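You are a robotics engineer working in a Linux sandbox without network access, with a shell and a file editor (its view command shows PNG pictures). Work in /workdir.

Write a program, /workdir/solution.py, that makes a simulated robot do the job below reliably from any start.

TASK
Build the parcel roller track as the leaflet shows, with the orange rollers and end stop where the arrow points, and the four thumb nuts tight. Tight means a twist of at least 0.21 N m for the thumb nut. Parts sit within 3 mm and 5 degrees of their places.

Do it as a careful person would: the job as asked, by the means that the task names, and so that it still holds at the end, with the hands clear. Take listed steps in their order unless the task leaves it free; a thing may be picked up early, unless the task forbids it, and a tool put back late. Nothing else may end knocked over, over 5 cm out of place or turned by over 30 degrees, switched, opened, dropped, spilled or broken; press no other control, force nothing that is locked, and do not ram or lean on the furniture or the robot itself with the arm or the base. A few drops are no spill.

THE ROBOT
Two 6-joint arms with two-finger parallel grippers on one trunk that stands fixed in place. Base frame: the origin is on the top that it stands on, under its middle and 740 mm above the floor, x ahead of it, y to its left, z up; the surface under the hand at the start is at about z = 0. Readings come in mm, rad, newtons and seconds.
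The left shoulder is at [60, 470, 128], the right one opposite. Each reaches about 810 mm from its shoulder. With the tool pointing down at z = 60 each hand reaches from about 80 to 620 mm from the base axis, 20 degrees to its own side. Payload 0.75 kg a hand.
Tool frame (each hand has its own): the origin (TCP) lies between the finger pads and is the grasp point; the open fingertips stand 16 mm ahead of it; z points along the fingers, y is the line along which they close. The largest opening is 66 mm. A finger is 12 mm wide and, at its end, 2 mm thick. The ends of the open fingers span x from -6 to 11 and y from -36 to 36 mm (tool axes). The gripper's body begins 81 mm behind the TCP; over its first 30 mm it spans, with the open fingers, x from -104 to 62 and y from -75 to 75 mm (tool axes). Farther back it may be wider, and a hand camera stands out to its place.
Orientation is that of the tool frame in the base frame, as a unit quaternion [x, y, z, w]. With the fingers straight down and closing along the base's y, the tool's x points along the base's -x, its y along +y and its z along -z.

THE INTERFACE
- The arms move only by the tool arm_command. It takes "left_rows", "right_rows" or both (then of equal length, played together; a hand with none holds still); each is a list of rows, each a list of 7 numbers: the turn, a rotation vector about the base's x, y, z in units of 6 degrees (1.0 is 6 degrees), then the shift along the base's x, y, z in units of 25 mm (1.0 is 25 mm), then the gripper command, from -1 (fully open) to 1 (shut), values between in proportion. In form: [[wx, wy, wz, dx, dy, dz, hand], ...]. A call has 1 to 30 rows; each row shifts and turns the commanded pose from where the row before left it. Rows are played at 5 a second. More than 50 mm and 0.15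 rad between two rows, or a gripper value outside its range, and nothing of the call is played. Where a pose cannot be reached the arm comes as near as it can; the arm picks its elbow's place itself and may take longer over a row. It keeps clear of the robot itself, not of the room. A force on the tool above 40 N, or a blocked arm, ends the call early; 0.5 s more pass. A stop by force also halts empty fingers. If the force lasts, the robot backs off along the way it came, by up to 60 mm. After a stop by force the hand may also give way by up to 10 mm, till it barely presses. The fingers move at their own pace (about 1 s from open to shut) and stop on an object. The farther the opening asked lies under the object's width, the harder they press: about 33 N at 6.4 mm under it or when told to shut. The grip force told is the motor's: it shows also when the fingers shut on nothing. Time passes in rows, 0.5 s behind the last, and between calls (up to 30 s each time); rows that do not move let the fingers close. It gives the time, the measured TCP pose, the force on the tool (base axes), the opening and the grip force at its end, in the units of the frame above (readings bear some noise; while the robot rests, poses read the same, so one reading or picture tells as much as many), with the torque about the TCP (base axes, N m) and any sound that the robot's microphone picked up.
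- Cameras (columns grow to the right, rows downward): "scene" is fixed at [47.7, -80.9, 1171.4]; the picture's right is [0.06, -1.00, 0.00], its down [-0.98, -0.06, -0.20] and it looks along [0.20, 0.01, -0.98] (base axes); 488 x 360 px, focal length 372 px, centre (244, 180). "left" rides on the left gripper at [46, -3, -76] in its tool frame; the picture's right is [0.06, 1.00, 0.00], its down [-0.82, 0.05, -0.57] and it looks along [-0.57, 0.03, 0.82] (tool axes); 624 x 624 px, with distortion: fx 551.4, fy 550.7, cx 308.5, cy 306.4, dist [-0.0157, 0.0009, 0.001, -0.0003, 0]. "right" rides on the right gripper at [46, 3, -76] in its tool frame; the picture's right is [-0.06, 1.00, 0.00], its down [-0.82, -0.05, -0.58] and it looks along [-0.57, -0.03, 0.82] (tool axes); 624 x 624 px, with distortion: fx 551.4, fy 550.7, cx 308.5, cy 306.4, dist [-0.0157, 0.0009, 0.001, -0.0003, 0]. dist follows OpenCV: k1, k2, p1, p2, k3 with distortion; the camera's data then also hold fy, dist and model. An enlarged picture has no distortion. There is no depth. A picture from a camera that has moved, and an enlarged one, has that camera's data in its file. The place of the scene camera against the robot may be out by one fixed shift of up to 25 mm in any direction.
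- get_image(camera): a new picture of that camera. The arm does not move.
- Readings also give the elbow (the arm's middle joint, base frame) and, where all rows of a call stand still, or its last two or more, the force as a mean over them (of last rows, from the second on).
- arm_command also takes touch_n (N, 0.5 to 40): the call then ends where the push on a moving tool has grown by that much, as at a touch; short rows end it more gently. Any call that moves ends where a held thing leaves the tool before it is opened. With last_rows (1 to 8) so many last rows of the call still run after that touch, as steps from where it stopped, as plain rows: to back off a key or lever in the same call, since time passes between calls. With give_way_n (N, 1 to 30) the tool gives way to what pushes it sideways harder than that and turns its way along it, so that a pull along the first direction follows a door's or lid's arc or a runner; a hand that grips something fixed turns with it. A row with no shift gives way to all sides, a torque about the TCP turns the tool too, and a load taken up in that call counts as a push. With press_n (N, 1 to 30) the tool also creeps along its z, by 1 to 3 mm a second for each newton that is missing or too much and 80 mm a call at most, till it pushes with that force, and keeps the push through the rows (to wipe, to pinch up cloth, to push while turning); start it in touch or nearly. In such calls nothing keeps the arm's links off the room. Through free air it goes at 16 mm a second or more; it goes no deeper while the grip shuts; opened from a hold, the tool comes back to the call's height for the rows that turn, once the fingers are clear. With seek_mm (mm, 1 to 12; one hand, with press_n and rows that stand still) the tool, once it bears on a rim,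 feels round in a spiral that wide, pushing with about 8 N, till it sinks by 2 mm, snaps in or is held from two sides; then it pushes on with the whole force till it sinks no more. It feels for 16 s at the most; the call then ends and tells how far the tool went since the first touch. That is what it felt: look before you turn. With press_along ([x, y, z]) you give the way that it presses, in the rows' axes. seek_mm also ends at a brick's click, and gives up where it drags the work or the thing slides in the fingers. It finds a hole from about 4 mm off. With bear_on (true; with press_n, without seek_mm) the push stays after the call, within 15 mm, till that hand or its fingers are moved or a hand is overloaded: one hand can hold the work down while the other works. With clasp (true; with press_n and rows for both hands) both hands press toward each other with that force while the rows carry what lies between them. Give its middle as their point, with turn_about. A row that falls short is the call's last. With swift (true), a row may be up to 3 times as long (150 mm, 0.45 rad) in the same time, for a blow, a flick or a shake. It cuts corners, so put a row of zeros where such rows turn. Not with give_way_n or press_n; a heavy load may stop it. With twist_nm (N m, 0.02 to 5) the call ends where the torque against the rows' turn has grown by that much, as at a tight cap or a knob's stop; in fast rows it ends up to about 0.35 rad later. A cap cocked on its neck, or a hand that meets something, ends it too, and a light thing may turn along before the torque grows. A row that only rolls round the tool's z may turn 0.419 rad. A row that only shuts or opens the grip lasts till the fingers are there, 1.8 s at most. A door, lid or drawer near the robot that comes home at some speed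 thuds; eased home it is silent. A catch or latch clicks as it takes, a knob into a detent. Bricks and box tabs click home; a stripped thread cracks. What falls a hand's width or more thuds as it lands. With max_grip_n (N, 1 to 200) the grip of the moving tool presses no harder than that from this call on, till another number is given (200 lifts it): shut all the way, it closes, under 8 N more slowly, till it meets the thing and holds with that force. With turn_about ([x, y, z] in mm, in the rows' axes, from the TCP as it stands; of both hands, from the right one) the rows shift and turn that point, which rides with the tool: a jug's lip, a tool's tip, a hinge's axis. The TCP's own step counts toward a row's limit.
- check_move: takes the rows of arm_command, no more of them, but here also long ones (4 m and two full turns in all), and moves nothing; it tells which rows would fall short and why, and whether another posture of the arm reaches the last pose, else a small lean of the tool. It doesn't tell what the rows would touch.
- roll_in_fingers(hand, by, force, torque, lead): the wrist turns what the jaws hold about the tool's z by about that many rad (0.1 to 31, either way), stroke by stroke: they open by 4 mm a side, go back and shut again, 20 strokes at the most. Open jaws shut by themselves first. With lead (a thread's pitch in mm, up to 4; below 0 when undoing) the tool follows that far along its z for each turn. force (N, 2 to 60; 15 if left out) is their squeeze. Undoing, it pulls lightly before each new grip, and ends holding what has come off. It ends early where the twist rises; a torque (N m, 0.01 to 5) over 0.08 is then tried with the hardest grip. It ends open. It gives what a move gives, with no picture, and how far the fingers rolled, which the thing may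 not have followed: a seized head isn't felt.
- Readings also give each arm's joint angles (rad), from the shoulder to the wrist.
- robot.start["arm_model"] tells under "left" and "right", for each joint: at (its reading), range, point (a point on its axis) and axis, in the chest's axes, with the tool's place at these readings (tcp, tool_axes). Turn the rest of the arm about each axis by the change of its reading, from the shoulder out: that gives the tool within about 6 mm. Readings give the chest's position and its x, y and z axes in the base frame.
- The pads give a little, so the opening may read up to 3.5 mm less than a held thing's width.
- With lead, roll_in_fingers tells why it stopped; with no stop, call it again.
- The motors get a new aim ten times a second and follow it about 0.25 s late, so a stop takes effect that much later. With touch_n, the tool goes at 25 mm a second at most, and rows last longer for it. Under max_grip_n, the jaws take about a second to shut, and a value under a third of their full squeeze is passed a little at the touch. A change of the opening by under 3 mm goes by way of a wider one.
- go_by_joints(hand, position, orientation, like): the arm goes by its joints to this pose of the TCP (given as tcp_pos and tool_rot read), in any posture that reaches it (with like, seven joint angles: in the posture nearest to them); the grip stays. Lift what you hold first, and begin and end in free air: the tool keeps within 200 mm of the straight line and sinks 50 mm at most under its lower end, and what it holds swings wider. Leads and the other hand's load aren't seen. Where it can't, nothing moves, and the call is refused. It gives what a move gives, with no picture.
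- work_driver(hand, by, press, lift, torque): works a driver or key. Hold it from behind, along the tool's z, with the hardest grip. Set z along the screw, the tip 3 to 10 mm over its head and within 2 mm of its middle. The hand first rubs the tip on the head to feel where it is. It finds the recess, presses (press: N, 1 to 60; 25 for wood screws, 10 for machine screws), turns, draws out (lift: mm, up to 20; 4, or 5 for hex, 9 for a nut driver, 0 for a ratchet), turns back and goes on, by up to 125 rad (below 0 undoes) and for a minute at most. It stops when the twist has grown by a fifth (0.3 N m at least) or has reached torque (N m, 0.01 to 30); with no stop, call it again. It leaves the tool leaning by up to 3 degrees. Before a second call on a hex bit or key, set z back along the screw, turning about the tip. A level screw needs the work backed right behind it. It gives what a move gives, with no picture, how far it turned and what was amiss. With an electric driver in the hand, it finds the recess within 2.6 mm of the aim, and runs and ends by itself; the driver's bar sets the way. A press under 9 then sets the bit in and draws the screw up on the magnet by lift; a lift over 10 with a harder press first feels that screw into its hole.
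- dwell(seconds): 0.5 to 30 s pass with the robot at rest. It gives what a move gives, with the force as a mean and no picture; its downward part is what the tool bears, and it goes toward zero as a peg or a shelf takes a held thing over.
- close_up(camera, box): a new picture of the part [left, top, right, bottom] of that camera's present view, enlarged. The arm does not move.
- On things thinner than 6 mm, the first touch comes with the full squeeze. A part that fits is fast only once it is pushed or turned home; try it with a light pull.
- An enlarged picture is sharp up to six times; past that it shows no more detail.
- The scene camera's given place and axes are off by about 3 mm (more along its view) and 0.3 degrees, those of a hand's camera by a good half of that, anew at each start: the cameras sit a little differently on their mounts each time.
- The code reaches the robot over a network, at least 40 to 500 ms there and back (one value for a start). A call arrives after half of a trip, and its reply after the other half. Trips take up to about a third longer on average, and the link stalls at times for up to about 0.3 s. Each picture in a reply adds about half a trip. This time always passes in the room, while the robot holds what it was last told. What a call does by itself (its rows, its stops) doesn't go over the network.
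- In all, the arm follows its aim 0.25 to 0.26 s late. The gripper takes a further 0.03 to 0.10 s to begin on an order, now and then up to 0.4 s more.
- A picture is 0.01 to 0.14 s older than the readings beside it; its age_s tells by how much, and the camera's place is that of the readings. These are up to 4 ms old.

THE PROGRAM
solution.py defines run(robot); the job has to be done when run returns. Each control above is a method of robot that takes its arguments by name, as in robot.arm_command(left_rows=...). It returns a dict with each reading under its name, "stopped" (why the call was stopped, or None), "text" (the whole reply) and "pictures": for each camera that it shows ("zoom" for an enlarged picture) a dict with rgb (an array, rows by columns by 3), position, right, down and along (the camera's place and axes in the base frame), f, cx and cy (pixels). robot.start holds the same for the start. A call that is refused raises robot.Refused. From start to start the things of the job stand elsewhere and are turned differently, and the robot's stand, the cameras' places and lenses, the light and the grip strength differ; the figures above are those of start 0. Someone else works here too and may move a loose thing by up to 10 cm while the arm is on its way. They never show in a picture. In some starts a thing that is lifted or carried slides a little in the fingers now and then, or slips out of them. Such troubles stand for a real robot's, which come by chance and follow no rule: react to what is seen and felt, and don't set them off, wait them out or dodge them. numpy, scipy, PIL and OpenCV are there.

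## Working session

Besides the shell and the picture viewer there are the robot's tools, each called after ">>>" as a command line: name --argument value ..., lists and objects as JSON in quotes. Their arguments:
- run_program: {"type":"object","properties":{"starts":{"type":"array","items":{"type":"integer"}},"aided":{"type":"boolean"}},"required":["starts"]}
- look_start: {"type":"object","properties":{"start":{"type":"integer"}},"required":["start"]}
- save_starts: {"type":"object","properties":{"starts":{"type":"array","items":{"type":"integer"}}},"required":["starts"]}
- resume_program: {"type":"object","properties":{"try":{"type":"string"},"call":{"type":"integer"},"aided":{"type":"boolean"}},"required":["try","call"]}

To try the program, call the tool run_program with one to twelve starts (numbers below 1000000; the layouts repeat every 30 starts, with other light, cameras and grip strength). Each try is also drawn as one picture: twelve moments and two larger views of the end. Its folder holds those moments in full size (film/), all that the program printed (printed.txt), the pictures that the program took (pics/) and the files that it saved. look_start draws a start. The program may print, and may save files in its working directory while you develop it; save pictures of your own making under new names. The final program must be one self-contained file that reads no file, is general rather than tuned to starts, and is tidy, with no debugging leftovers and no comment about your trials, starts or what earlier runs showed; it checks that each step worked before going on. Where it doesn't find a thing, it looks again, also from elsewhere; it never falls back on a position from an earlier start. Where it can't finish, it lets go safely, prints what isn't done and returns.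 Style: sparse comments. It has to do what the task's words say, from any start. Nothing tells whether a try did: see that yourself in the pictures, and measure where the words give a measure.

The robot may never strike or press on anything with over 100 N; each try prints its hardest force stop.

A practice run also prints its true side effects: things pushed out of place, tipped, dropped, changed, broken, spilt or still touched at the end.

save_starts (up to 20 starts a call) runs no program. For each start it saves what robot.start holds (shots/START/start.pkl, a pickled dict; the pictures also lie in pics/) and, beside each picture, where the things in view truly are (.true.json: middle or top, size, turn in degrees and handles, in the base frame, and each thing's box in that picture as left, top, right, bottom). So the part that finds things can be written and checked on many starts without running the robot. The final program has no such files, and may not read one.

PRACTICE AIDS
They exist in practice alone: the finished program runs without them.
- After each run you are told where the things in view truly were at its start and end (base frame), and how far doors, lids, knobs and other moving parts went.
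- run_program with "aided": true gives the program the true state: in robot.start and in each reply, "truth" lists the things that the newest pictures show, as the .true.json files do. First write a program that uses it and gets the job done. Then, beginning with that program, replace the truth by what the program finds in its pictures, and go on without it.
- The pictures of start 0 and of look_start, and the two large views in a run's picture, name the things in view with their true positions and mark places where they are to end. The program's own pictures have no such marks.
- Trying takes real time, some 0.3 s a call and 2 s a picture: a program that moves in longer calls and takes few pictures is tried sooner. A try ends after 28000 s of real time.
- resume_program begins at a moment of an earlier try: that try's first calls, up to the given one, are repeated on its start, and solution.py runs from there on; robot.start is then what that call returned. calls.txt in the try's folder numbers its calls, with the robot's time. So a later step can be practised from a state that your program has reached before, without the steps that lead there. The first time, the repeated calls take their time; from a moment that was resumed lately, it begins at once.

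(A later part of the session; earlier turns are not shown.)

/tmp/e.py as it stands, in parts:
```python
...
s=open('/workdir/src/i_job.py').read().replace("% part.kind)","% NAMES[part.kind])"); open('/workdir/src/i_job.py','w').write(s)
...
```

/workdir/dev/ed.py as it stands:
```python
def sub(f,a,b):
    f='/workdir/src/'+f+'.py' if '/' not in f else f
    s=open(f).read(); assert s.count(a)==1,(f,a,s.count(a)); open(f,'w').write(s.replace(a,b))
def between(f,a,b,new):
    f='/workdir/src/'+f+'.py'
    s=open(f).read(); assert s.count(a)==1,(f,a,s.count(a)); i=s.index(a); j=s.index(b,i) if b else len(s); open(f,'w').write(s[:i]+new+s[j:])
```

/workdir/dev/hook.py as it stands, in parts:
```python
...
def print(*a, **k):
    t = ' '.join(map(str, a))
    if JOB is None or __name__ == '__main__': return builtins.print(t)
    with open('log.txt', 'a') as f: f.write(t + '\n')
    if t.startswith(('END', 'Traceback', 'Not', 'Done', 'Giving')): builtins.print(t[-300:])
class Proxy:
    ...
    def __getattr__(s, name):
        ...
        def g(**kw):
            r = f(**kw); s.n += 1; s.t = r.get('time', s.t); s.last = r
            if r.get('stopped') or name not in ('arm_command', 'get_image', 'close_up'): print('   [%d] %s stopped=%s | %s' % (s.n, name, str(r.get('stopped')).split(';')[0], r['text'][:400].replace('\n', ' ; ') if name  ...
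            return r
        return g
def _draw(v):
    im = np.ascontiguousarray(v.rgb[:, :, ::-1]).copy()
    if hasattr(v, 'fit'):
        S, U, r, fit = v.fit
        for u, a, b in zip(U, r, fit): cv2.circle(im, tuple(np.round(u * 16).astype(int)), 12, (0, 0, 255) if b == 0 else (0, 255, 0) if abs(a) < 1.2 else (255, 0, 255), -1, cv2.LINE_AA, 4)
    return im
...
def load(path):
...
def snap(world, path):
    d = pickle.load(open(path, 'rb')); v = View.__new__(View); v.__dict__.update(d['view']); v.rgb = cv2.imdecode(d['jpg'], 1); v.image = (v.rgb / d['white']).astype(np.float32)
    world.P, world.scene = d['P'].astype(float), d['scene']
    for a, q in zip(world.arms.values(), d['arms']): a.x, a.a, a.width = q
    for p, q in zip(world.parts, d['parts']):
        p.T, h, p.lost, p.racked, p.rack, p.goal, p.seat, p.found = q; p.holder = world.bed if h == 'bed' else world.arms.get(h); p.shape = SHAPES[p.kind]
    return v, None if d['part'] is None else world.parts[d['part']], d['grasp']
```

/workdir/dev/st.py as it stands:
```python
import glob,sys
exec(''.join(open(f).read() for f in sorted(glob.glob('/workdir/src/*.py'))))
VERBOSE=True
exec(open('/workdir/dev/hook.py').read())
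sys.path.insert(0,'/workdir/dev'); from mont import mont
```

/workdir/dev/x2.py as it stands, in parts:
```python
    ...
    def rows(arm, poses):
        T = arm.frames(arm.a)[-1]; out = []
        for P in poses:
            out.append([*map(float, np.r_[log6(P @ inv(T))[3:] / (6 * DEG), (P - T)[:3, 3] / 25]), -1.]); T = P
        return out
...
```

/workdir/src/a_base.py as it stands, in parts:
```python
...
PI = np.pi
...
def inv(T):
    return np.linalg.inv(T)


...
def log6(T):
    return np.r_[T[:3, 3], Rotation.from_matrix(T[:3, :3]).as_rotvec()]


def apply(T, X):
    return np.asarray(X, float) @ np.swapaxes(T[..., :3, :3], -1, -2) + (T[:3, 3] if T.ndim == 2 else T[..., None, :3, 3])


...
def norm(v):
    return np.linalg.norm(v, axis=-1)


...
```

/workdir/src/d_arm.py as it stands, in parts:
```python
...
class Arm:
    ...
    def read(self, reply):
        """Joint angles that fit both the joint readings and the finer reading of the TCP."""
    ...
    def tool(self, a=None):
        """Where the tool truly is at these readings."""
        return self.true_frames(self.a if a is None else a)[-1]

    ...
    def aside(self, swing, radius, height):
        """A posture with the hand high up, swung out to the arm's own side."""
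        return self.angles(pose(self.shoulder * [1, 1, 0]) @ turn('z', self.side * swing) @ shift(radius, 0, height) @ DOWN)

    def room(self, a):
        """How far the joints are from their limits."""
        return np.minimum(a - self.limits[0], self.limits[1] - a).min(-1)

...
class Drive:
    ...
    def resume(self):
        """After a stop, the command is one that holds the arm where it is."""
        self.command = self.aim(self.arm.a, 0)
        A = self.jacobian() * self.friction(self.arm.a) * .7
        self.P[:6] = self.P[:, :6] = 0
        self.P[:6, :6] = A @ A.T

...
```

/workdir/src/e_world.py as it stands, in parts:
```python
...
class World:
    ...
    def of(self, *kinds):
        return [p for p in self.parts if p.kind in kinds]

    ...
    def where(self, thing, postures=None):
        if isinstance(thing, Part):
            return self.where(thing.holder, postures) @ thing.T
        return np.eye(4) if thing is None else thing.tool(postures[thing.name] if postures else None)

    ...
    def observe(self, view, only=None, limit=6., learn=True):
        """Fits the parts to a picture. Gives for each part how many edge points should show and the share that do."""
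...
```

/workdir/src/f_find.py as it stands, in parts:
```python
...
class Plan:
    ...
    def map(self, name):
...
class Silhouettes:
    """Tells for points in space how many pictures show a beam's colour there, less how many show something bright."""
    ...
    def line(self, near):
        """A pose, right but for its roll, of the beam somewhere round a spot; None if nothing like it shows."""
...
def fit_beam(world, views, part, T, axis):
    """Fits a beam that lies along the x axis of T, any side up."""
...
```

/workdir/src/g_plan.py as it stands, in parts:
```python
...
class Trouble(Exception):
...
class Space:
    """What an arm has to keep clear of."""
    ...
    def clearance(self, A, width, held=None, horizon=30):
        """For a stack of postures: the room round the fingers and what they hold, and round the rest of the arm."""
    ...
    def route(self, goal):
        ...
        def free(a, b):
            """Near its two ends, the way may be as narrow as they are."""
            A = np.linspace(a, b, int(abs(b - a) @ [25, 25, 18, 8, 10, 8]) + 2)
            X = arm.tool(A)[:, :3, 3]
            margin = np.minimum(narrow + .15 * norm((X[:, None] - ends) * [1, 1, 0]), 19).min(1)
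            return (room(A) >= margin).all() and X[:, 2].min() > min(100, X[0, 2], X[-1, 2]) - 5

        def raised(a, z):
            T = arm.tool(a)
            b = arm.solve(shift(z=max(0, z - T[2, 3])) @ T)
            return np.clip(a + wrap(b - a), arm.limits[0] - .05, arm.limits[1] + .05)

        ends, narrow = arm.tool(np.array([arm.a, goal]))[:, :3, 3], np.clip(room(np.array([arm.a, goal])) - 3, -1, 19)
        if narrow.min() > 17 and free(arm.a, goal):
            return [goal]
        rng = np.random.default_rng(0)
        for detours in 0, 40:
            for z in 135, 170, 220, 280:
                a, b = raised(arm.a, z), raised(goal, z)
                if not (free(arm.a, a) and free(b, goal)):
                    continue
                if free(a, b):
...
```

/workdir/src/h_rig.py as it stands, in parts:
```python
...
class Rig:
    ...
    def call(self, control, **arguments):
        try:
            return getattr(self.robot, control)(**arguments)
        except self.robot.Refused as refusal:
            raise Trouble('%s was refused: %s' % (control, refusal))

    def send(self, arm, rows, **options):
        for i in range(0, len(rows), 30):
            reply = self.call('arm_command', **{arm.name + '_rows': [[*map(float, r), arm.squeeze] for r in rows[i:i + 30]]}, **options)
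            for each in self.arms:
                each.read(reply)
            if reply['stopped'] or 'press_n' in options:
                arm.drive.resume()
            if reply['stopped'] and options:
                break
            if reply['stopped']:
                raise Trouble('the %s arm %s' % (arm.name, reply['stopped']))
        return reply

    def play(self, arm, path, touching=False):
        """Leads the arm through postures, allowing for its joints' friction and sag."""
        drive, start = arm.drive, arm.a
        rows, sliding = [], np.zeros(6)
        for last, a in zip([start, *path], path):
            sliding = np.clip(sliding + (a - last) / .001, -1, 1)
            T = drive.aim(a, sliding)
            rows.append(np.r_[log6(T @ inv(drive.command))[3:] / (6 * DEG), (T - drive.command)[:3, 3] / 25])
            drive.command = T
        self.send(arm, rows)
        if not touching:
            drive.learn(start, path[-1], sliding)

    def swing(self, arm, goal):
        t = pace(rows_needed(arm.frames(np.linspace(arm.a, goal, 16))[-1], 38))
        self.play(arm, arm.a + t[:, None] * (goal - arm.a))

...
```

```bash
cd /workdir; for s in 0 2; do echo "#### $s"; grep -nE "^(Try|   \[|\S*Error|END|\S*Trouble|Not|   thread|   tighten False|  pick|  instead|   line|   slide -?[1-9][0-9]* [0-9.]*$)" runs/032_start$s/log.txt | grep -v "torque grew" | grep -v "slide" | cut -c1-170; done
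```

```text
#### 0
51:  pick rail at [ 329. -211.   -0.] cost 4.0: right x1 face0 tilt0 goal [  0. -60.  11.]
66:Trying again: dropped for practice
73:   line (array([ 324., -235.,   22.]), array([-1.  ,  0.06,  0.01]))
78:   line (array([ 326., -236.,   19.]), array([-1.  ,  0.06, -0.01]))
83:   line (array([ 325., -235.,   15.]), array([-1.  ,  0.05, -0.01]))
88:   line (array([ 324., -235.,   15.]), array([-1.  ,  0.05, -0.  ]))
95:   line (array([ 322., -234.,   13.]), array([-1.  ,  0.05, -0.  ]))
102:   line (array([ 328., -236.,   13.]), array([-1.  ,  0.05, -0.  ]))
105:  pick rail at [ 326. -223.    8.] cost 34.9: right x94 face90 tilt46 handover(250) > left x1 face0 tilt0 goal [  0. -60.  11.]
126:  pick rail at [250.  -3. 168.] cost 2.7: left x1 face0 tilt0 goal [  0. -60.  11.]
170:  pick rail at [306. 240.  -0.] cost 3.6: left x1 face0 tilt0 goal [ 0. 60. 11.]
215:  pick steel at [426. 397.  24.] cost 4.0: left x1 face0 tilt0 goal [-36.   0.  33.]
241:  pick steel at [370. 397.  24.] cost 4.1: left x1 face0 tilt0 goal [ 0.  0. 33.]
265:  pick steel at [258. 397.  24.] cost 4.1: left x1 face0 tilt0 goal [36.  0. 33.]
295:  pick steel at [ 257. -383.   24.] cost 4.1: right x1 face0 tilt0 goal [-72.   0.  33.]
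321:  pick steel at [ 370. -384.   24.] cost 4.0: right x1 face0 tilt0 goal [-108.    0.   33.]
345:  pick orange at [ 313. -384.   24.] cost 5.9: right x1 face0 tilt10 goal [72.  0. 33.]
379:  pick orange at [315. 397.  24.] cost 4.1: left x1 face0 tilt0 goal [108.   0.  33.]
404:  pick bar at [355. 295.  -0.] cost 5.4: left x4 face0 tilt10 goal [ 0. 60. 41.]
418:Trying again: dropped for practice
425:   line (array([352., 293.,  23.]), array([-1.  , -0.07,  0.01]))
430:   line (array([353., 296.,  15.]), array([-1.  , -0.07, -0.  ]))
435:   line (array([355., 296.,  13.]), array([-1.  , -0.07,  0.01]))
440:   line (array([354., 296.,  12.]), array([-1.  , -0.07,  0.  ]))
443:  pick bar at [355. 297.   0.] cost 5.4: left x4 face0 tilt10 goal [ 0. 60. 41.]
490:  pick bar at [ 381. -274.   -0.] cost 5.2: right x0 face0 tilt10 goal [  0. -60.  41.]
526:  pick stop at [465.  26.  -0.] cost 5.6: left x-2 face0 tilt20 goal [142.   0.  57.]
538:Trying again: arm_command was refused: row 1 steps farther than a row can; nothing moved
551:   [626] arm_command stopped=stopped in row 4 (left hand): the held thing left the tool | 
552:Trying again: the left arm stopped in row 4 (left hand): the held thing left the tool; the commanded pose is now the measured one
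564:Trying again: no free way for the right arm
566:Trying again: no free way for the right arm
568:Trying again: no free way for the right arm
570:Trying again: no free way for the right arm
572:Trying again: no free way for the right arm
574:Trying again: no free way for the right arm
576:Trying again: no free way for the right arm
578:Trying again: no free way for the right arm
580:Trying again: no free way for the right arm
582:Trying again: no free way for the right arm
584:Trying again: no free way for the right arm
586:Trying again: no free way for the right arm
590:Not done: end stop, thumb nut, thumb nut, thumb nut, thumb nut, spacer, spacer
591:END call 664 t 946.8 cpu 128 MB 253
#### 2
53:  pick rail at [303. 221.  -0.] cost 3.8: left x1 face0 tilt0 goal [  0. -60.  11.]
68:Trying again: dropped for practice
75:   line (array([294., 245.,  22.]), array([-1.  , -0.09,  0.01]))
80:   line (array([301., 246.,  20.]), array([-1.  , -0.09, -0.01]))
85:   line (array([297., 246.,  14.]), array([-1. , -0.1,  0. ]))
90:   line (array([299., 246.,  15.]), array([-1.  , -0.1 ,  0.02]))
97:   line (array([299., 246.,  15.]), array([-1.  , -0.1 ,  0.02]))
104:   line (array([296., 245.,  14.]), array([-0.99, -0.11,  0.01]))
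107:  pick rail at [298. 231.   9.] cost 34.8: left x94 face-90 tilt46 handover(250) > right x1 face0 tilt0 goal [  0. -60.  11.]
130:  pick rail at [248.  -0. 167.] cost 2.8: right x1 face0 tilt0 goal [  0. -60.  11.]
168:  pick rail at [ 426. -229.   -0.] cost 3.8: right x1 face0 tilt0 goal [ 0. 60. 11.]
209:  pick steel at [368. 397.  24.] cost 4.1: left x1 face0 tilt0 goal [-36.   0.  33.]
238:  pick steel at [256. 397.  24.] cost 4.3: left x1 face0 tilt0 goal [ 0.  0. 33.]
264:  pick steel at [425. 398.  24.] cost 4.0: left x1 face0 tilt0 goal [36.  0. 33.]
289:  pick steel at [ 260. -384.   24.] cost 3.9: right x1 face0 tilt0 goal [-72.   0.  33.]
313:  pick steel at [ 374. -383.   24.] cost 3.9: right x1 face0 tilt0 goal [-108.    0.   33.]
337:  pick orange at [ 316. -383.   24.] cost 5.7: right x1 face0 tilt10 goal [72.  0. 33.]
363:  pick orange at [314. 397.  24.] cost 4.2: left x1 face0 tilt0 goal [108.   0.  33.]
387:  pick bar at [249. 282.  -0.] cost 5.7: left x0 face0 tilt10 goal [  0. -60.  41.]
401:Trying again: dropped for practice
408:   line (array([245., 287.,  24.]), array([-1.  ,  0.04,  0.03]))
413:   line (array([253., 288.,  19.]), array([-1.  ,  0.04, -0.01]))
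418:   line (array([251., 289.,  11.]), array([-1.  ,  0.04, -0.01]))
423:   line (array([248., 289.,  11.]), array([-1.  ,  0.04, -0.01]))
426:  pick bar at [248. 288.  -0.] cost 5.6: left x1 face0 tilt0 goal [  0. -60.  41.]
463:  pick bar at [ 384. -273.   -0.] cost 5.5: right x0 face0 tilt10 goal [ 0. 60. 41.]
500:  pick stop at [482. -24.   0.] cost 9.2: left x-4 face0 tilt30 goal [142.   0.  57.]
527:  pick spacer at [504. 188.   0.] cost 7.8: left x-2 face0 tilt20 goal [-142.   60.   57.]
531:Trying again: the spacer is not where it was
540:  pick spacer at [489.  98.  -0.] cost 7.9: left x-2 face0 tilt20 goal [-142.   60.   57.]
568:  pick spacer at [ 431. -145.   -0.] cost 3.9: right x1 face0 tilt0 goal [-142.  -60.   57.]
572:Trying again: the spacer is not where it was
582:  pick spacer at [ 424. -137.   -0.] cost 4.0: right x1 face0 tilt0 goal [-142.  -60.   57.]
615:  pick nut at [446. 131.  -0.] cost 4.6: left x0 face0 tilt0 goal [142. -60.  69.]
632:   thread True z 76.0 [ 1.  -0.4  0. ]
664:  pick nut at [562. 450.  -0.] cost 4.5: left x0 face0 tilt0 goal [142.  60.  69.]
680:   thread True z 77.1 [0.7 0.3 1.2]
714:  pick nut at [ 541. -336.   -0.] cost 3.8: right x0 face0 tilt0 goal [-142.  -60.   69.]
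734:   thread True z 75.8 [ 1.6  3.4 -3.6]
766:  pick nut at [371. -99.  -0.] cost 3.8: right x0 face0 tilt0 goal [-142.   60.   69.]
784:   thread True z 75.8 [ 0.2  0.9 -1.6]
826:END call 1127 t 1885.1 cpu 179 MB 261
```

```bash
cd /workdir; sed -n '526,590p' runs/032_start0/log.txt | cut -c1-200; sed -n '84,170p' runs/032_start0/log.txt | cut -c1-190 | grep -v "      g"
```

```text
  pick stop at [465.  26.  -0.] cost 5.6: left x-2 face0 tilt20 goal [142.   0.  57.]
      g600 z76.6 e[ 0.38  0.32 -1.94] r[0.29 0.08 0.11] f[-2.  2. -0.]
   v601 l sh0.73 bed(218.3 2.5 79.88) stop 96:0.96 low:
      g603 z50.0 e[ 0.88 -0.56  2.8 ] r[-0.17  0.08 -0.02] f[-5.  5. -0.]
   v604 l sh0.72 bed(218.3 2.5 79.88) stop 98:0.95 low:
      g605 z28.6 e[ 0.27 -0.49  0.98] r[-0.06 -0.07 -0.01] f[-3.  4.  1.]
      g606 z23.0 e[0.78 0.55 0.45] r[-0.01 -0.14  0.06] f[-4.  4. -1.]
      g607 z23.0 e[ 0.43 -0.25 -0.04] r[-0.05  0.05 -0.11] f[-5.  4.  0.]
   width 25.10
      rise609 z87.3 f[ 1. -1. -4.]
   v610 l sh0.63 bed(218.3 2.5 79.88) stop 78:0.85 slid[-0.62  0.46  0.28 -0.15 -0.05 -0.24] sd[0.99 0.41 0.55 0.34 0.29 0.15] low:
      g611 z75.3 e[11.16  1.93  6.85] r[-8.07 35.05 -0.3 ] f[ 5. -6. -1.]
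Trying again: arm_command was refused: row 1 steps farther than a row can; nothing moved
      rise613 z66.6 f[-1.  2. -1.]
      g614 z83.7 e[ -2.39   1.74 -36.59] r[-0.22 -0.33 -0.41] f[-1.  2. -2.]
      rise616 z32.9 f[ 2. -2.  3.]
      rise617 z31.9 f[ 0.  0. 10.]
      rise618 z31.4 f[ 0. -2.  9.]
      rise619 z29.7 f[ 1. -2.  8.]
      rise620 z28.8 f[ 2. -3.  7.]
      rise621 z28.2 f[ 1. -2.  8.]
      rise622 z27.4 f[1. 0. 9.]
      rise623 z26.5 f[ 2. -1.  7.]
      rise624 z25.8 f[ 1. -2.  7.]
      rise625 z25.4 f[ 0. -0.  7.]
   [626] arm_command stopped=stopped in row 4 (left hand): the held thing left the tool | 
Trying again: the left arm stopped in row 4 (left hand): the held thing left the tool; the commanded pose is now the measured one
      rise628 z37.4 f[ 4. -3. -3.]
      rise629 z46.8 f[-0. -1. -2.]
      rise630 z56.2 f[ 0.  0. -4.]
      rise631 z68.3 f[ 1. -1. -3.]
      rise632 z79.3 f[ 0. -1. -3.]
      rise633 z89.5 f[ 0. -0. -2.]
      rise634 z99.1 f[ 1. -0. -2.]
      rise635 z107.5 f[ 1. -0. -2.]
      rise636 z115.7 f[ 1. -0. -2.]
      rise637 z123.2 f[ 1. -0. -2.]
== stop call 639 t 925 lost ['stop']
Trying again: no free way for the right arm
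== stop call 641 t 926 lost ['stop']
Trying again: no free way for the right arm
== stop call 643 t 928 lost ['stop']
Trying again: no free way for the right arm
== stop call 645 t 930 lost ['stop']
Trying again: no free way for the right arm
== stop call 647 t 932 lost ['stop']
Trying again: no free way for the right arm
== stop call 649 t 934 lost ['stop']
Trying again: no free way for the right arm
== stop call 651 t 935 lost ['stop']
Trying again: no free way for the right arm
== stop call 653 t 937 lost ['stop']
Trying again: no free way for the right arm
== stop call 655 t 939 lost ['stop']
Trying again: no free way for the right arm
== stop call 657 t 941 lost ['stop']
Trying again: no free way for the right arm
== stop call 659 t 942 lost ['stop']
Trying again: no free way for the right arm
== stop call 661 t 944 lost ['stop']
Trying again: no free way for the right arm
Giving up: the end stops do not get into place
While clearing away: no free way for the right arm
While clearing away: no free way for the right arm
Not done: end stop, thumb nut, thumb nut, thumb nut, thumb nut, spacer, spacer
   v83 r sh0.79 bed(218.4 3.1 79.95)  low:bar0.47
   slide -12 3.81
   slide -10 3.86
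   slide -10 3.86
   line (array([ 324., -235.,   15.]), array([-1.  ,  0.05, -0.  ]))
   acquire rail True [ 325. -232.   18.]
   acquire rail False [ 325. -232.   18.]
   v86 r sh0.71 bed(218.3 2.3 79.91)  low:bar0.50
   slide 14 3.63
   slide 6 3.62
   slide 6 3.62
   line (array([ 322., -234.,   13.]), array([-1.  ,  0.05, -0.  ]))
   acquire rail True [ 325. -232.   17.]
   acquire rail False [ 325. -232.   17.]
   v89 r sh0.64 bed(218.1 1.9 79.89)  low:bar0.19
   slide 2 3.65
   slide 2 3.64
   slide 2 3.64
   line (array([ 328., -236.,   13.]), array([-1.  ,  0.05, -0.  ]))
   acquire rail True [ 326. -223.    8.]
   acquire rail True [ 326. -223.    8.]
  pick rail at [ 326. -223.    8.] cost 34.9: right x94 face90 tilt46 handover(250) > left x1 face0 tilt0 goal [  0. -60.  11.]
   v92 r sh0.62 bed(218.4 2.2 79.91) rail 147:0.54 low:
   slide 0 1.03
   v96 r sh0.66 bed(218.4 2.2 79.92) rail 181:0.65 low:
   slide 0 1.01
   width 29.40
      rise102 z34.1 f[ 0.  0. -5.]
      rise103 z46.5 f[-0.  1. -5.]
      rise104 z59.2 f[ 1.  1. -4.]
      rise105 z72.4 f[ 0. -1. -4.]
      rise106 z84.4 f[-1.  1. -5.]
      rise107 z96.6 f[-0.  0. -4.]
      rise108 z109.3 f[ 0.  2. -5.]
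      rise109 z122.0 f[ 1.  1. -5.]
   v110 r sh0.58 bed(218.4 2.2 79.92) rail 186:0.70 slid[ 0.97 -0.27 -1.2   0.09 -0.19 -0.24] sd[0.33 0.83 0.33 0.41 0.1  0.27] low:
   v114 r sh0.78 bed(218.4 2.2 79.91) rail 169:0.97 slid[ 0.92  0.11 -1.19  0.02 -0.2  -0.34] sd[0.31 0.66 0.34 0.35 0.1  0.2 ] low:bed0.00
  pick rail at [250.  -3. 168.] cost 2.7: left x1 face0 tilt0 goal [  0. -60.  11.]
   v119 l sh0.76 bed(218.4 2.2 79.91) rail 279:0.81 slid[-87.24 -16.18  -7.46 -89.75  -8.38  -8.07] sd[0.28 0.41 0.28 0.33 0.09 0.09] low:
   v122 l sh0.72 bed(218.4 2.2 79.92) rail 325:0.72 slid[-87.18 -16.22  -7.52 -89.78  -8.47  -8.11] sd[0.28 0.41 0.28 0.3  0.09 0.09] low:
   width 17.40
      rise128 z232.2 f[ 1.  1. -2.]
   v130 r sh0.83 bed(218.3 2.2 79.92) rail 136:0.93 slid[0.64 0.35 0.77 0.02 0.06 0.1 ] sd[0.22 0.32 0.25 0.3  0.08 0.09] low:bed0.00
   v131 l sh0.77 bed(218.3 2.2 79.92) rail 304:0.79 slid[0.64 0.35 0.77 0.02 0.06 0.1 ] sd[0.22 0.32 0.25 0.3  0.08 0.09] low:
   v138 r sh0.82 bed(218.4 2.8 79.94) rail 261:0.71 slid[0.82 0.42 0.93 0.08 0.13 0.08] sd[0.4  0.22 0.24 0.25 0.08 0.07] low:
   v139 l sh0.79 bed(218.4 2.8 79.94) rail 304:0.90 slid[0.82 0.42 0.93 0.08 0.13 0.08] sd[0.4  0.22 0.24 0.25 0.08 0.07] low:
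   v146 r sh0.81 bed(218.4 2.9 79.92) rail 221:0.65 slid[0.9  0.45 0.88 0.08 0.3  0.05] sd[0.39 0.2  0.24 0.2  0.1  0.07] low:
   v147 l sh0.80 bed(218.4 2.9 79.92) rail 305:0.90 slid[0.9  0.45 0.88 0.08 0.3  0.05] sd[0.39 0.2  0.24 0.2  0.1  0.07] low:
   v150 r sh0.83 bed(218.5 2.9 79.93) rail 209:0.68 slid[0.91 0.45 0.83 0.08 0.52 0.03] sd[0.39 0.19 0.23 0.18 0.09 0.07] low:
   v151 l sh0.77 bed(218.5 2.9 79.93) rail 306:0.87 slid[0.91 0.45 0.83 0.08 0.52 0.03] sd[0.39 0.19 0.23 0.18 0.09 0.07] low:
   stir 1.3
   v155 r sh0.81 bed(218.4 2.9 79.93) rail 213:0.63 slid[0.92 0.46 0.78 0.06 0.73 0.04] sd[0.39 0.18 0.23 0.17 0.1  0.07] low:
   v156 l sh0.77 bed(218.4 2.9 79.93) rail 308:0.87 slid[0.92 0.46 0.78 0.06 0.73 0.04] sd[0.39 0.18 0.23 0.17 0.1  0.07] low:
      rise166 z117.4 f[ 0. -1. -2.]
   v168 l sh0.86 bed(218.4 2.3 79.95) rail 220:0.85 off[-0.83 -0.47 -0.12  0.01 -0.02 -0.06] low:
== rail call 168 t 302 lost []
  pick rail at [306. 240.  -0.] cost 3.6: left x1 face0 tilt0 goal [ 0. 60. 11.]
```

```bash
cd /workdir; sed -n '610,616p' runs/032_start0/calls.txt | cut -c1-400; python3 - <<'EOF'
import pickle,numpy as np
np.set_printoptions(precision=2,suppress=True,linewidth=200)
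L=pickle.load(open('/workdir/runs/032_start0/moves.pkl','rb'))
for n,t,name,goal,a,cmd,off,f in L:
    if 608<=n<=618: print(n,name,goal,a,cmd)
exec(open('/workdir/dev/st.py').read())
J,n=load(glob.glob('/workdir/runs/032_start0/state_*_end.pkl')[0]); W=J.world
for arm in J.arms: print(arm.name,arm.a,arm.tool()[:3,3],Space(W,arm).clearance(arm.a,arm.width), arm.aside(PI/2,230,270))
EOF
```

```text
610 884.1 s get_image
611 886.3 s arm_command
612 887.7 s arm_command
613 889.2 s arm_command
614 890.8 s arm_command
615 892.1 s arm_command
616 893.5 s arm_command
609 left [-0.78  0.71  1.   -0.16  1.14  0.61] [-0.78  0.71  1.   -0.16  1.14  0.61] [-0.78  0.67  0.99 -0.16  1.14  0.61]
611 left [-1.11  0.61  1.57  1.49  0.81 -0.61] [-0.92  0.58  1.31  0.35  0.78  0.32] [-1.11  0.6   1.58  1.5   0.81 -0.61]
613 left [-0.92  0.56  1.29  0.34  0.81  0.33] [-0.92  0.59  1.36  0.38  0.71  0.28] [-0.93  0.53  1.29  0.35  0.82  0.33]
614 left [-0.92  0.58  1.31  0.35  0.77  0.32] [-0.92  0.61  1.39  0.39  0.66  0.27] [-0.93  0.55  1.31  0.36  0.78  0.31]
616 left [-0.92  0.59  1.36  0.37  0.71  0.29] [-0.92  0.63  1.41  0.43  0.6   0.23] [-0.93  0.56  1.36  0.39  0.72  0.28]
617 left [-0.92  0.61  1.4   0.41  0.63  0.25] [-0.92  0.64  1.42  0.48  0.53  0.19] [-0.93  0.58  1.39  0.42  0.64  0.24]
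618 left [-0.92  0.62  1.41  0.46  0.56  0.22] [-0.92  0.65  1.43  0.54  0.46  0.14] [-0.93  0.59  1.41  0.47  0.58  0.21]
left [-0.91  0.51  1.5   1.23  0.28 -0.5 ] [493.09   1.06 132.83] (np.float64(30.0), np.float64(-26.61435474374052)) [ 1.57 -0.42  1.84  0.    1.72  0.  ]
right [ 1.09  0.43  1.32  0.11  1.2  -0.27] [277.75  -6.02 124.79] (np.float64(13.099223938415165), np.float64(-26.61435474374052)) [-1.57 -0.42  1.84 -0.    1.72 -0.  ]
```

```bash
cd /workdir; python3 - <<'EOF'
exec(open('/workdir/dev/ed.py').read())
sub('h_rig',"""            reply = self.call('arm_command', **{arm.name + '_rows': [[*map(float, r), arm.squeeze] for r in rows[i:i + 30]]}, **options)
""","""            part = [[*map(float, row), arm.squeeze] for row in rows[i:i + 30]]
            try:
                reply = self.call('arm_command', **{arm.name + '_rows': part}, **options)
            except Trouble:
                arm.drive.resume()
                raise
""")
sub('h_rig',"""        self.send(arm, rows)
        if not touching:
""","""        self.send(arm, rows)
        error = log6(inv(arm.tool(path[-1])) @ arm.tool())
        if norm(error[:3]) > 25 or norm(error[3:]) > .12:
            drive.resume()
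            raise Trouble('the %s arm fell short' % arm.name)
        if not touching:
""")
sub('g_plan',"narrow + .15 * norm(","narrow + (.15 - np.minimum(narrow, 0) / 120) * norm(")
sub('g_plan',"        ends, narrow = arm.tool(np.array([arm.a, goal]))[:, :3, 3], np.clip(room(np.array([arm.a, goal])) - 3, -1, 19)\n",
"        ends = arm.tool(np.array([arm.a, goal]))[:, :3, 3]\n        narrow = np.clip(room(np.array([arm.a, goal])) - 3, [-np.inf, -1], 19)\n")
sub('/workdir/dev/hook.py',"            return r\n        return g\n","            elif name == 'arm_command' and any(w in r['text'] for w in ('short', 'near', 'reach')): print('   [%d] text %s' % (s.n, r['text'][:300].replace('\\n', ' ; ')))\n            return r\n        return g\n")
EOF
grep -n "^   v" runs/032_start0/log.txt | sed -n '18,28p' | cut -c1-60;  grep -n "^   v" runs/032_start2/log.txt | sed -n '18,28p' | cut -c1-60
cat > dev/t37.py <<'EOF'
exec(open('/workdir/dev/st.py').read())
def test(run,kind,ns,tag=None,verbose=True):
    J,n=load(glob.glob('/workdir/runs/%s/state_*_end.pkl'%run)[0]); W=J.world
    views=[snap(W,'/workdir/runs/%s/snap/%04d.pkl'%(run,k))[0] for k in ns]
    part=[p for p in W.of(kind) if p.lost][0]; last=W.where(part)[:3,3]
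    S=Silhouettes(W,views[-4:],part); T=S.line(last); r0=W.rate
    def rate(v,p):
        r=r0(v,p); Tp=W.where(p)
        if verbose: print('   hyp share %.2f n %d'%r,apply(Tp,S.axis).round(1),'z',Tp[:3,2].round(2),[round(r0([q],p)[0],2) for q in v])
        return r
    W.rate=rate; t=time.time()
    ok=fit_beam(W,views[-3:],part,T,S.axis); print(run,ok,'%.1fs'%(time.time()-t),W.where(part)[:3,3].round(1),W.where(part)[:3,2].round(2),'%.2f'%r0(views[-3:],part)[0])
    if tag:
        part.lost=False; ims=[]
        for v in views[-3:]: W.observe(v,[part],learn=False); ims.append(_draw(v))
        cv2.imwrite('/workdir/view/%s.png'%tag,np.hstack(ims))
if len(sys.argv)>1: test(sys.argv[1],sys.argv[2],eval(sys.argv[3]),'a')
EOF
```

```text
38:   v18 l sh0.80 bed(218.2 2.8 79.90)  low:
39:   v20 l sh0.78 bed(217.7 2.8 79.86)  low:ste0.47
40:   v22 l sh0.78 bed(217.7 2.8 79.83)  low:spa0.49
41:   v24 l sh0.81 bed(217.7 2.8 79.80)  low:
42:   v28 r sh0.75 bed(218.2 3.1 79.86)  low:nut0.18
43:   v30 r sh0.76 bed(218.6 3.0 79.91)  low:
44:   v32 r sh0.74 bed(218.6 2.7 79.92)  low:
45:   v34 r sh0.80 bed(218.8 3.1 79.94)  low:
46:   v36 r sh0.76 bed(218.9 3.2 79.94)  low:ste0.35
47:   v38 r sh0.84 bed(218.9 3.2 79.94)  low:
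48:   v40 r sh0.71 bed(218.9 3.2 79.94)  low:nut0.40
38:   v18 l sh0.44 bed(195.3 10.2 98.45)  low:rai0.01 rai0.0
39:   v20 l sh0.74 bed(193.2 10.7 98.35)  low:
40:   v26 l sh0.62 bed(193.9 10.1 98.25)  low:bar0.04
41:   v28 l sh0.63 bed(194.1 10.2 98.25)  low:rai0.15 rai0.4
42:   v30 l sh0.62 bed(194.3 10.1 98.28)  low:rai0.13 rai0.3
43:   v32 l sh0.53 bed(194.0 9.9 98.30)  low:rai0.18 rai0.03
44:   v36 r sh0.77 bed(194.4 10.1 98.34)  low:nut0.38
45:   v38 r sh0.75 bed(194.8 10.6 98.39)  low:
46:   v40 r sh0.65 bed(194.9 10.5 98.41)  low:rai0.00
47:   v42 r sh0.58 bed(194.9 10.8 98.41)  low:rai0.02 spa0.0
48:   v44 r sh0.66 bed(195.0 10.9 98.42)  low:rai0.05 bar0.4
```

```bash
cd /workdir; for s in 0 2; do sed -n '66,106p' runs/032_start$s/log.txt | grep "^   v" | cut -c1-12 | tr '\n' ' '; echo; done; python3 dev/t37.py 032_start0 rail "[74,77,80,83]" | grep -v "slide\|share 0.0"
```

```text
   v73 s sh0    v77 r sh0    v80 r sh0    v83 r sh0    v86 r sh0    v89 r sh0 
   v83 s sh0    v87 l sh0    v90 l sh0    v93 l sh0    v96 l sh0    v99 l sh0 Traceback (most recent call last):
  File "/workdir/dev/t37.py", line 17, in <module>
    if len(sys.argv)>1: test(sys.argv[1],sys.argv[2],eval(sys.argv[3]),'a')
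                        ~~~~^^^^^^^^^^^^^^^^^^^^^^^^^^^^^^^^^^^^^^^^^^^^^^^
  File "/workdir/dev/t37.py", line 4, in test
    views=[snap(W,'/workdir/runs/%s/snap/%04d.pkl'%(run,k))[0] for k in ns]
           ~~~~^^^^^^^^^^^^^^^^^^^^^^^^^^^^^^^^^^^^^^^^^^^^
  File "<string>", line 121, in snap
FileNotFoundError: [Errno 2] No such file or directory: '/workdir/runs/032_start0/snap/0074.pkl'
```

```bash
cd /workdir; python3 dev/t37.py 032_start0 rail "[73,77,80,83]" | grep -v "slide"
```

```text
   line (array([ 324., -235.,   15.]), array([-1.  ,  0.05, -0.  ]))
   hyp share 0.02 n 706 [ 324.1 -235.    14.8] z [-0.  0.  1.] [np.float64(0.01), np.float64(0.04), np.float64(0.02)]
   hyp share 0.01 n 568 [ 324.1 -235.    14.8] z [0.05 1.   0.  ] [np.float64(0.0), np.float64(0.0), np.float64(0.02)]
   hyp share 0.01 n 575 [ 324.1 -235.    14.8] z [0.04 0.71 0.71] [np.float64(0.02), np.float64(0.0), np.float64(0.0)]
   hyp share 0.06 n 750 [ 324.1 -235.    14.8] z [-0.04 -0.71  0.71] [np.float64(0.02), np.float64(0.01), np.float64(0.14)]
   hyp share 0.00 n 687 [ 324.1 -235.    14.8] z [-0.05 -1.    0.  ] [np.float64(0.01), np.float64(0.01), np.float64(0.0)]
   hyp share 0.00 n 558 [ 324.1 -235.    14.8] z [ 0. -0. -1.] [np.float64(0.01), np.float64(0.0), np.float64(0.0)]
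   hyp share 0.07 n 548 [ 324.1 -235.    14.8] z [ 0.04  0.71 -0.71] [np.float64(0.06), np.float64(0.0), np.float64(0.13)]
   hyp share 0.01 n 545 [ 324.1 -235.    14.8] z [-0.04 -0.71 -0.71] [np.float64(0.0), np.float64(0.03), np.float64(0.0)]
   hyp share 0.02 n 583 [ 324.1 -235.     7.8] z [-0.  0.  1.] [np.float64(0.0), np.float64(0.03), np.float64(0.04)]
   hyp share 0.30 n 520 [ 324.6 -236.2    8.5] z [0.06 1.   0.  ] [np.float64(0.46), np.float64(0.27), np.float64(0.14)]
   hyp share 0.04 n 535 [ 324.1 -235.     7.8] z [0.04 0.71 0.71] [np.float64(0.07), np.float64(0.01), np.float64(0.02)]
   hyp share 0.04 n 710 [ 324.1 -235.     7.8] z [-0.04 -0.71  0.71] [np.float64(0.0), np.float64(0.14), np.float64(0.01)]
   hyp share 0.51 n 619 [ 324.9 -236.1    8.7] z [-0.06 -1.    0.  ] [np.float64(0.76), np.float64(0.42), np.float64(0.31)]
   hyp share 0.55 n 386 [ 325.  -231.     2.8] z [ 0.    0.05 -1.  ] [np.float64(0.61), np.float64(0.47), np.float64(0.57)]
   hyp share 0.18 n 390 [ 323.3 -239.8    6.8] z [ 0.02  0.35 -0.94] [np.float64(0.0), np.float64(0.59), np.float64(0.0)]
   hyp share 0.03 n 475 [ 324.1 -235.     7.8] z [-0.04 -0.71 -0.71] [np.float64(0.02), np.float64(0.04), np.float64(0.03)]
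   hyp share 0.57 n 386 [ 324.8 -231.     2.6] z [ 0.    0.04 -1.  ] [np.float64(0.6), np.float64(0.48), np.float64(0.62)]
   hyp share 0.56 n 384 [ 324.8 -230.8    2.5] z [ 0.    0.05 -1.  ] [np.float64(0.63), np.float64(0.46), np.float64(0.58)]
   hyp share 0.57 n 385 [ 324.9 -231.     2.8] z [ 0.    0.04 -1.  ] [np.float64(0.61), np.float64(0.47), np.float64(0.61)]
032_start0 False 5.9s [ 324.9 -231.8   17.8] [ 0.    0.05 -1.  ] 0.00
```

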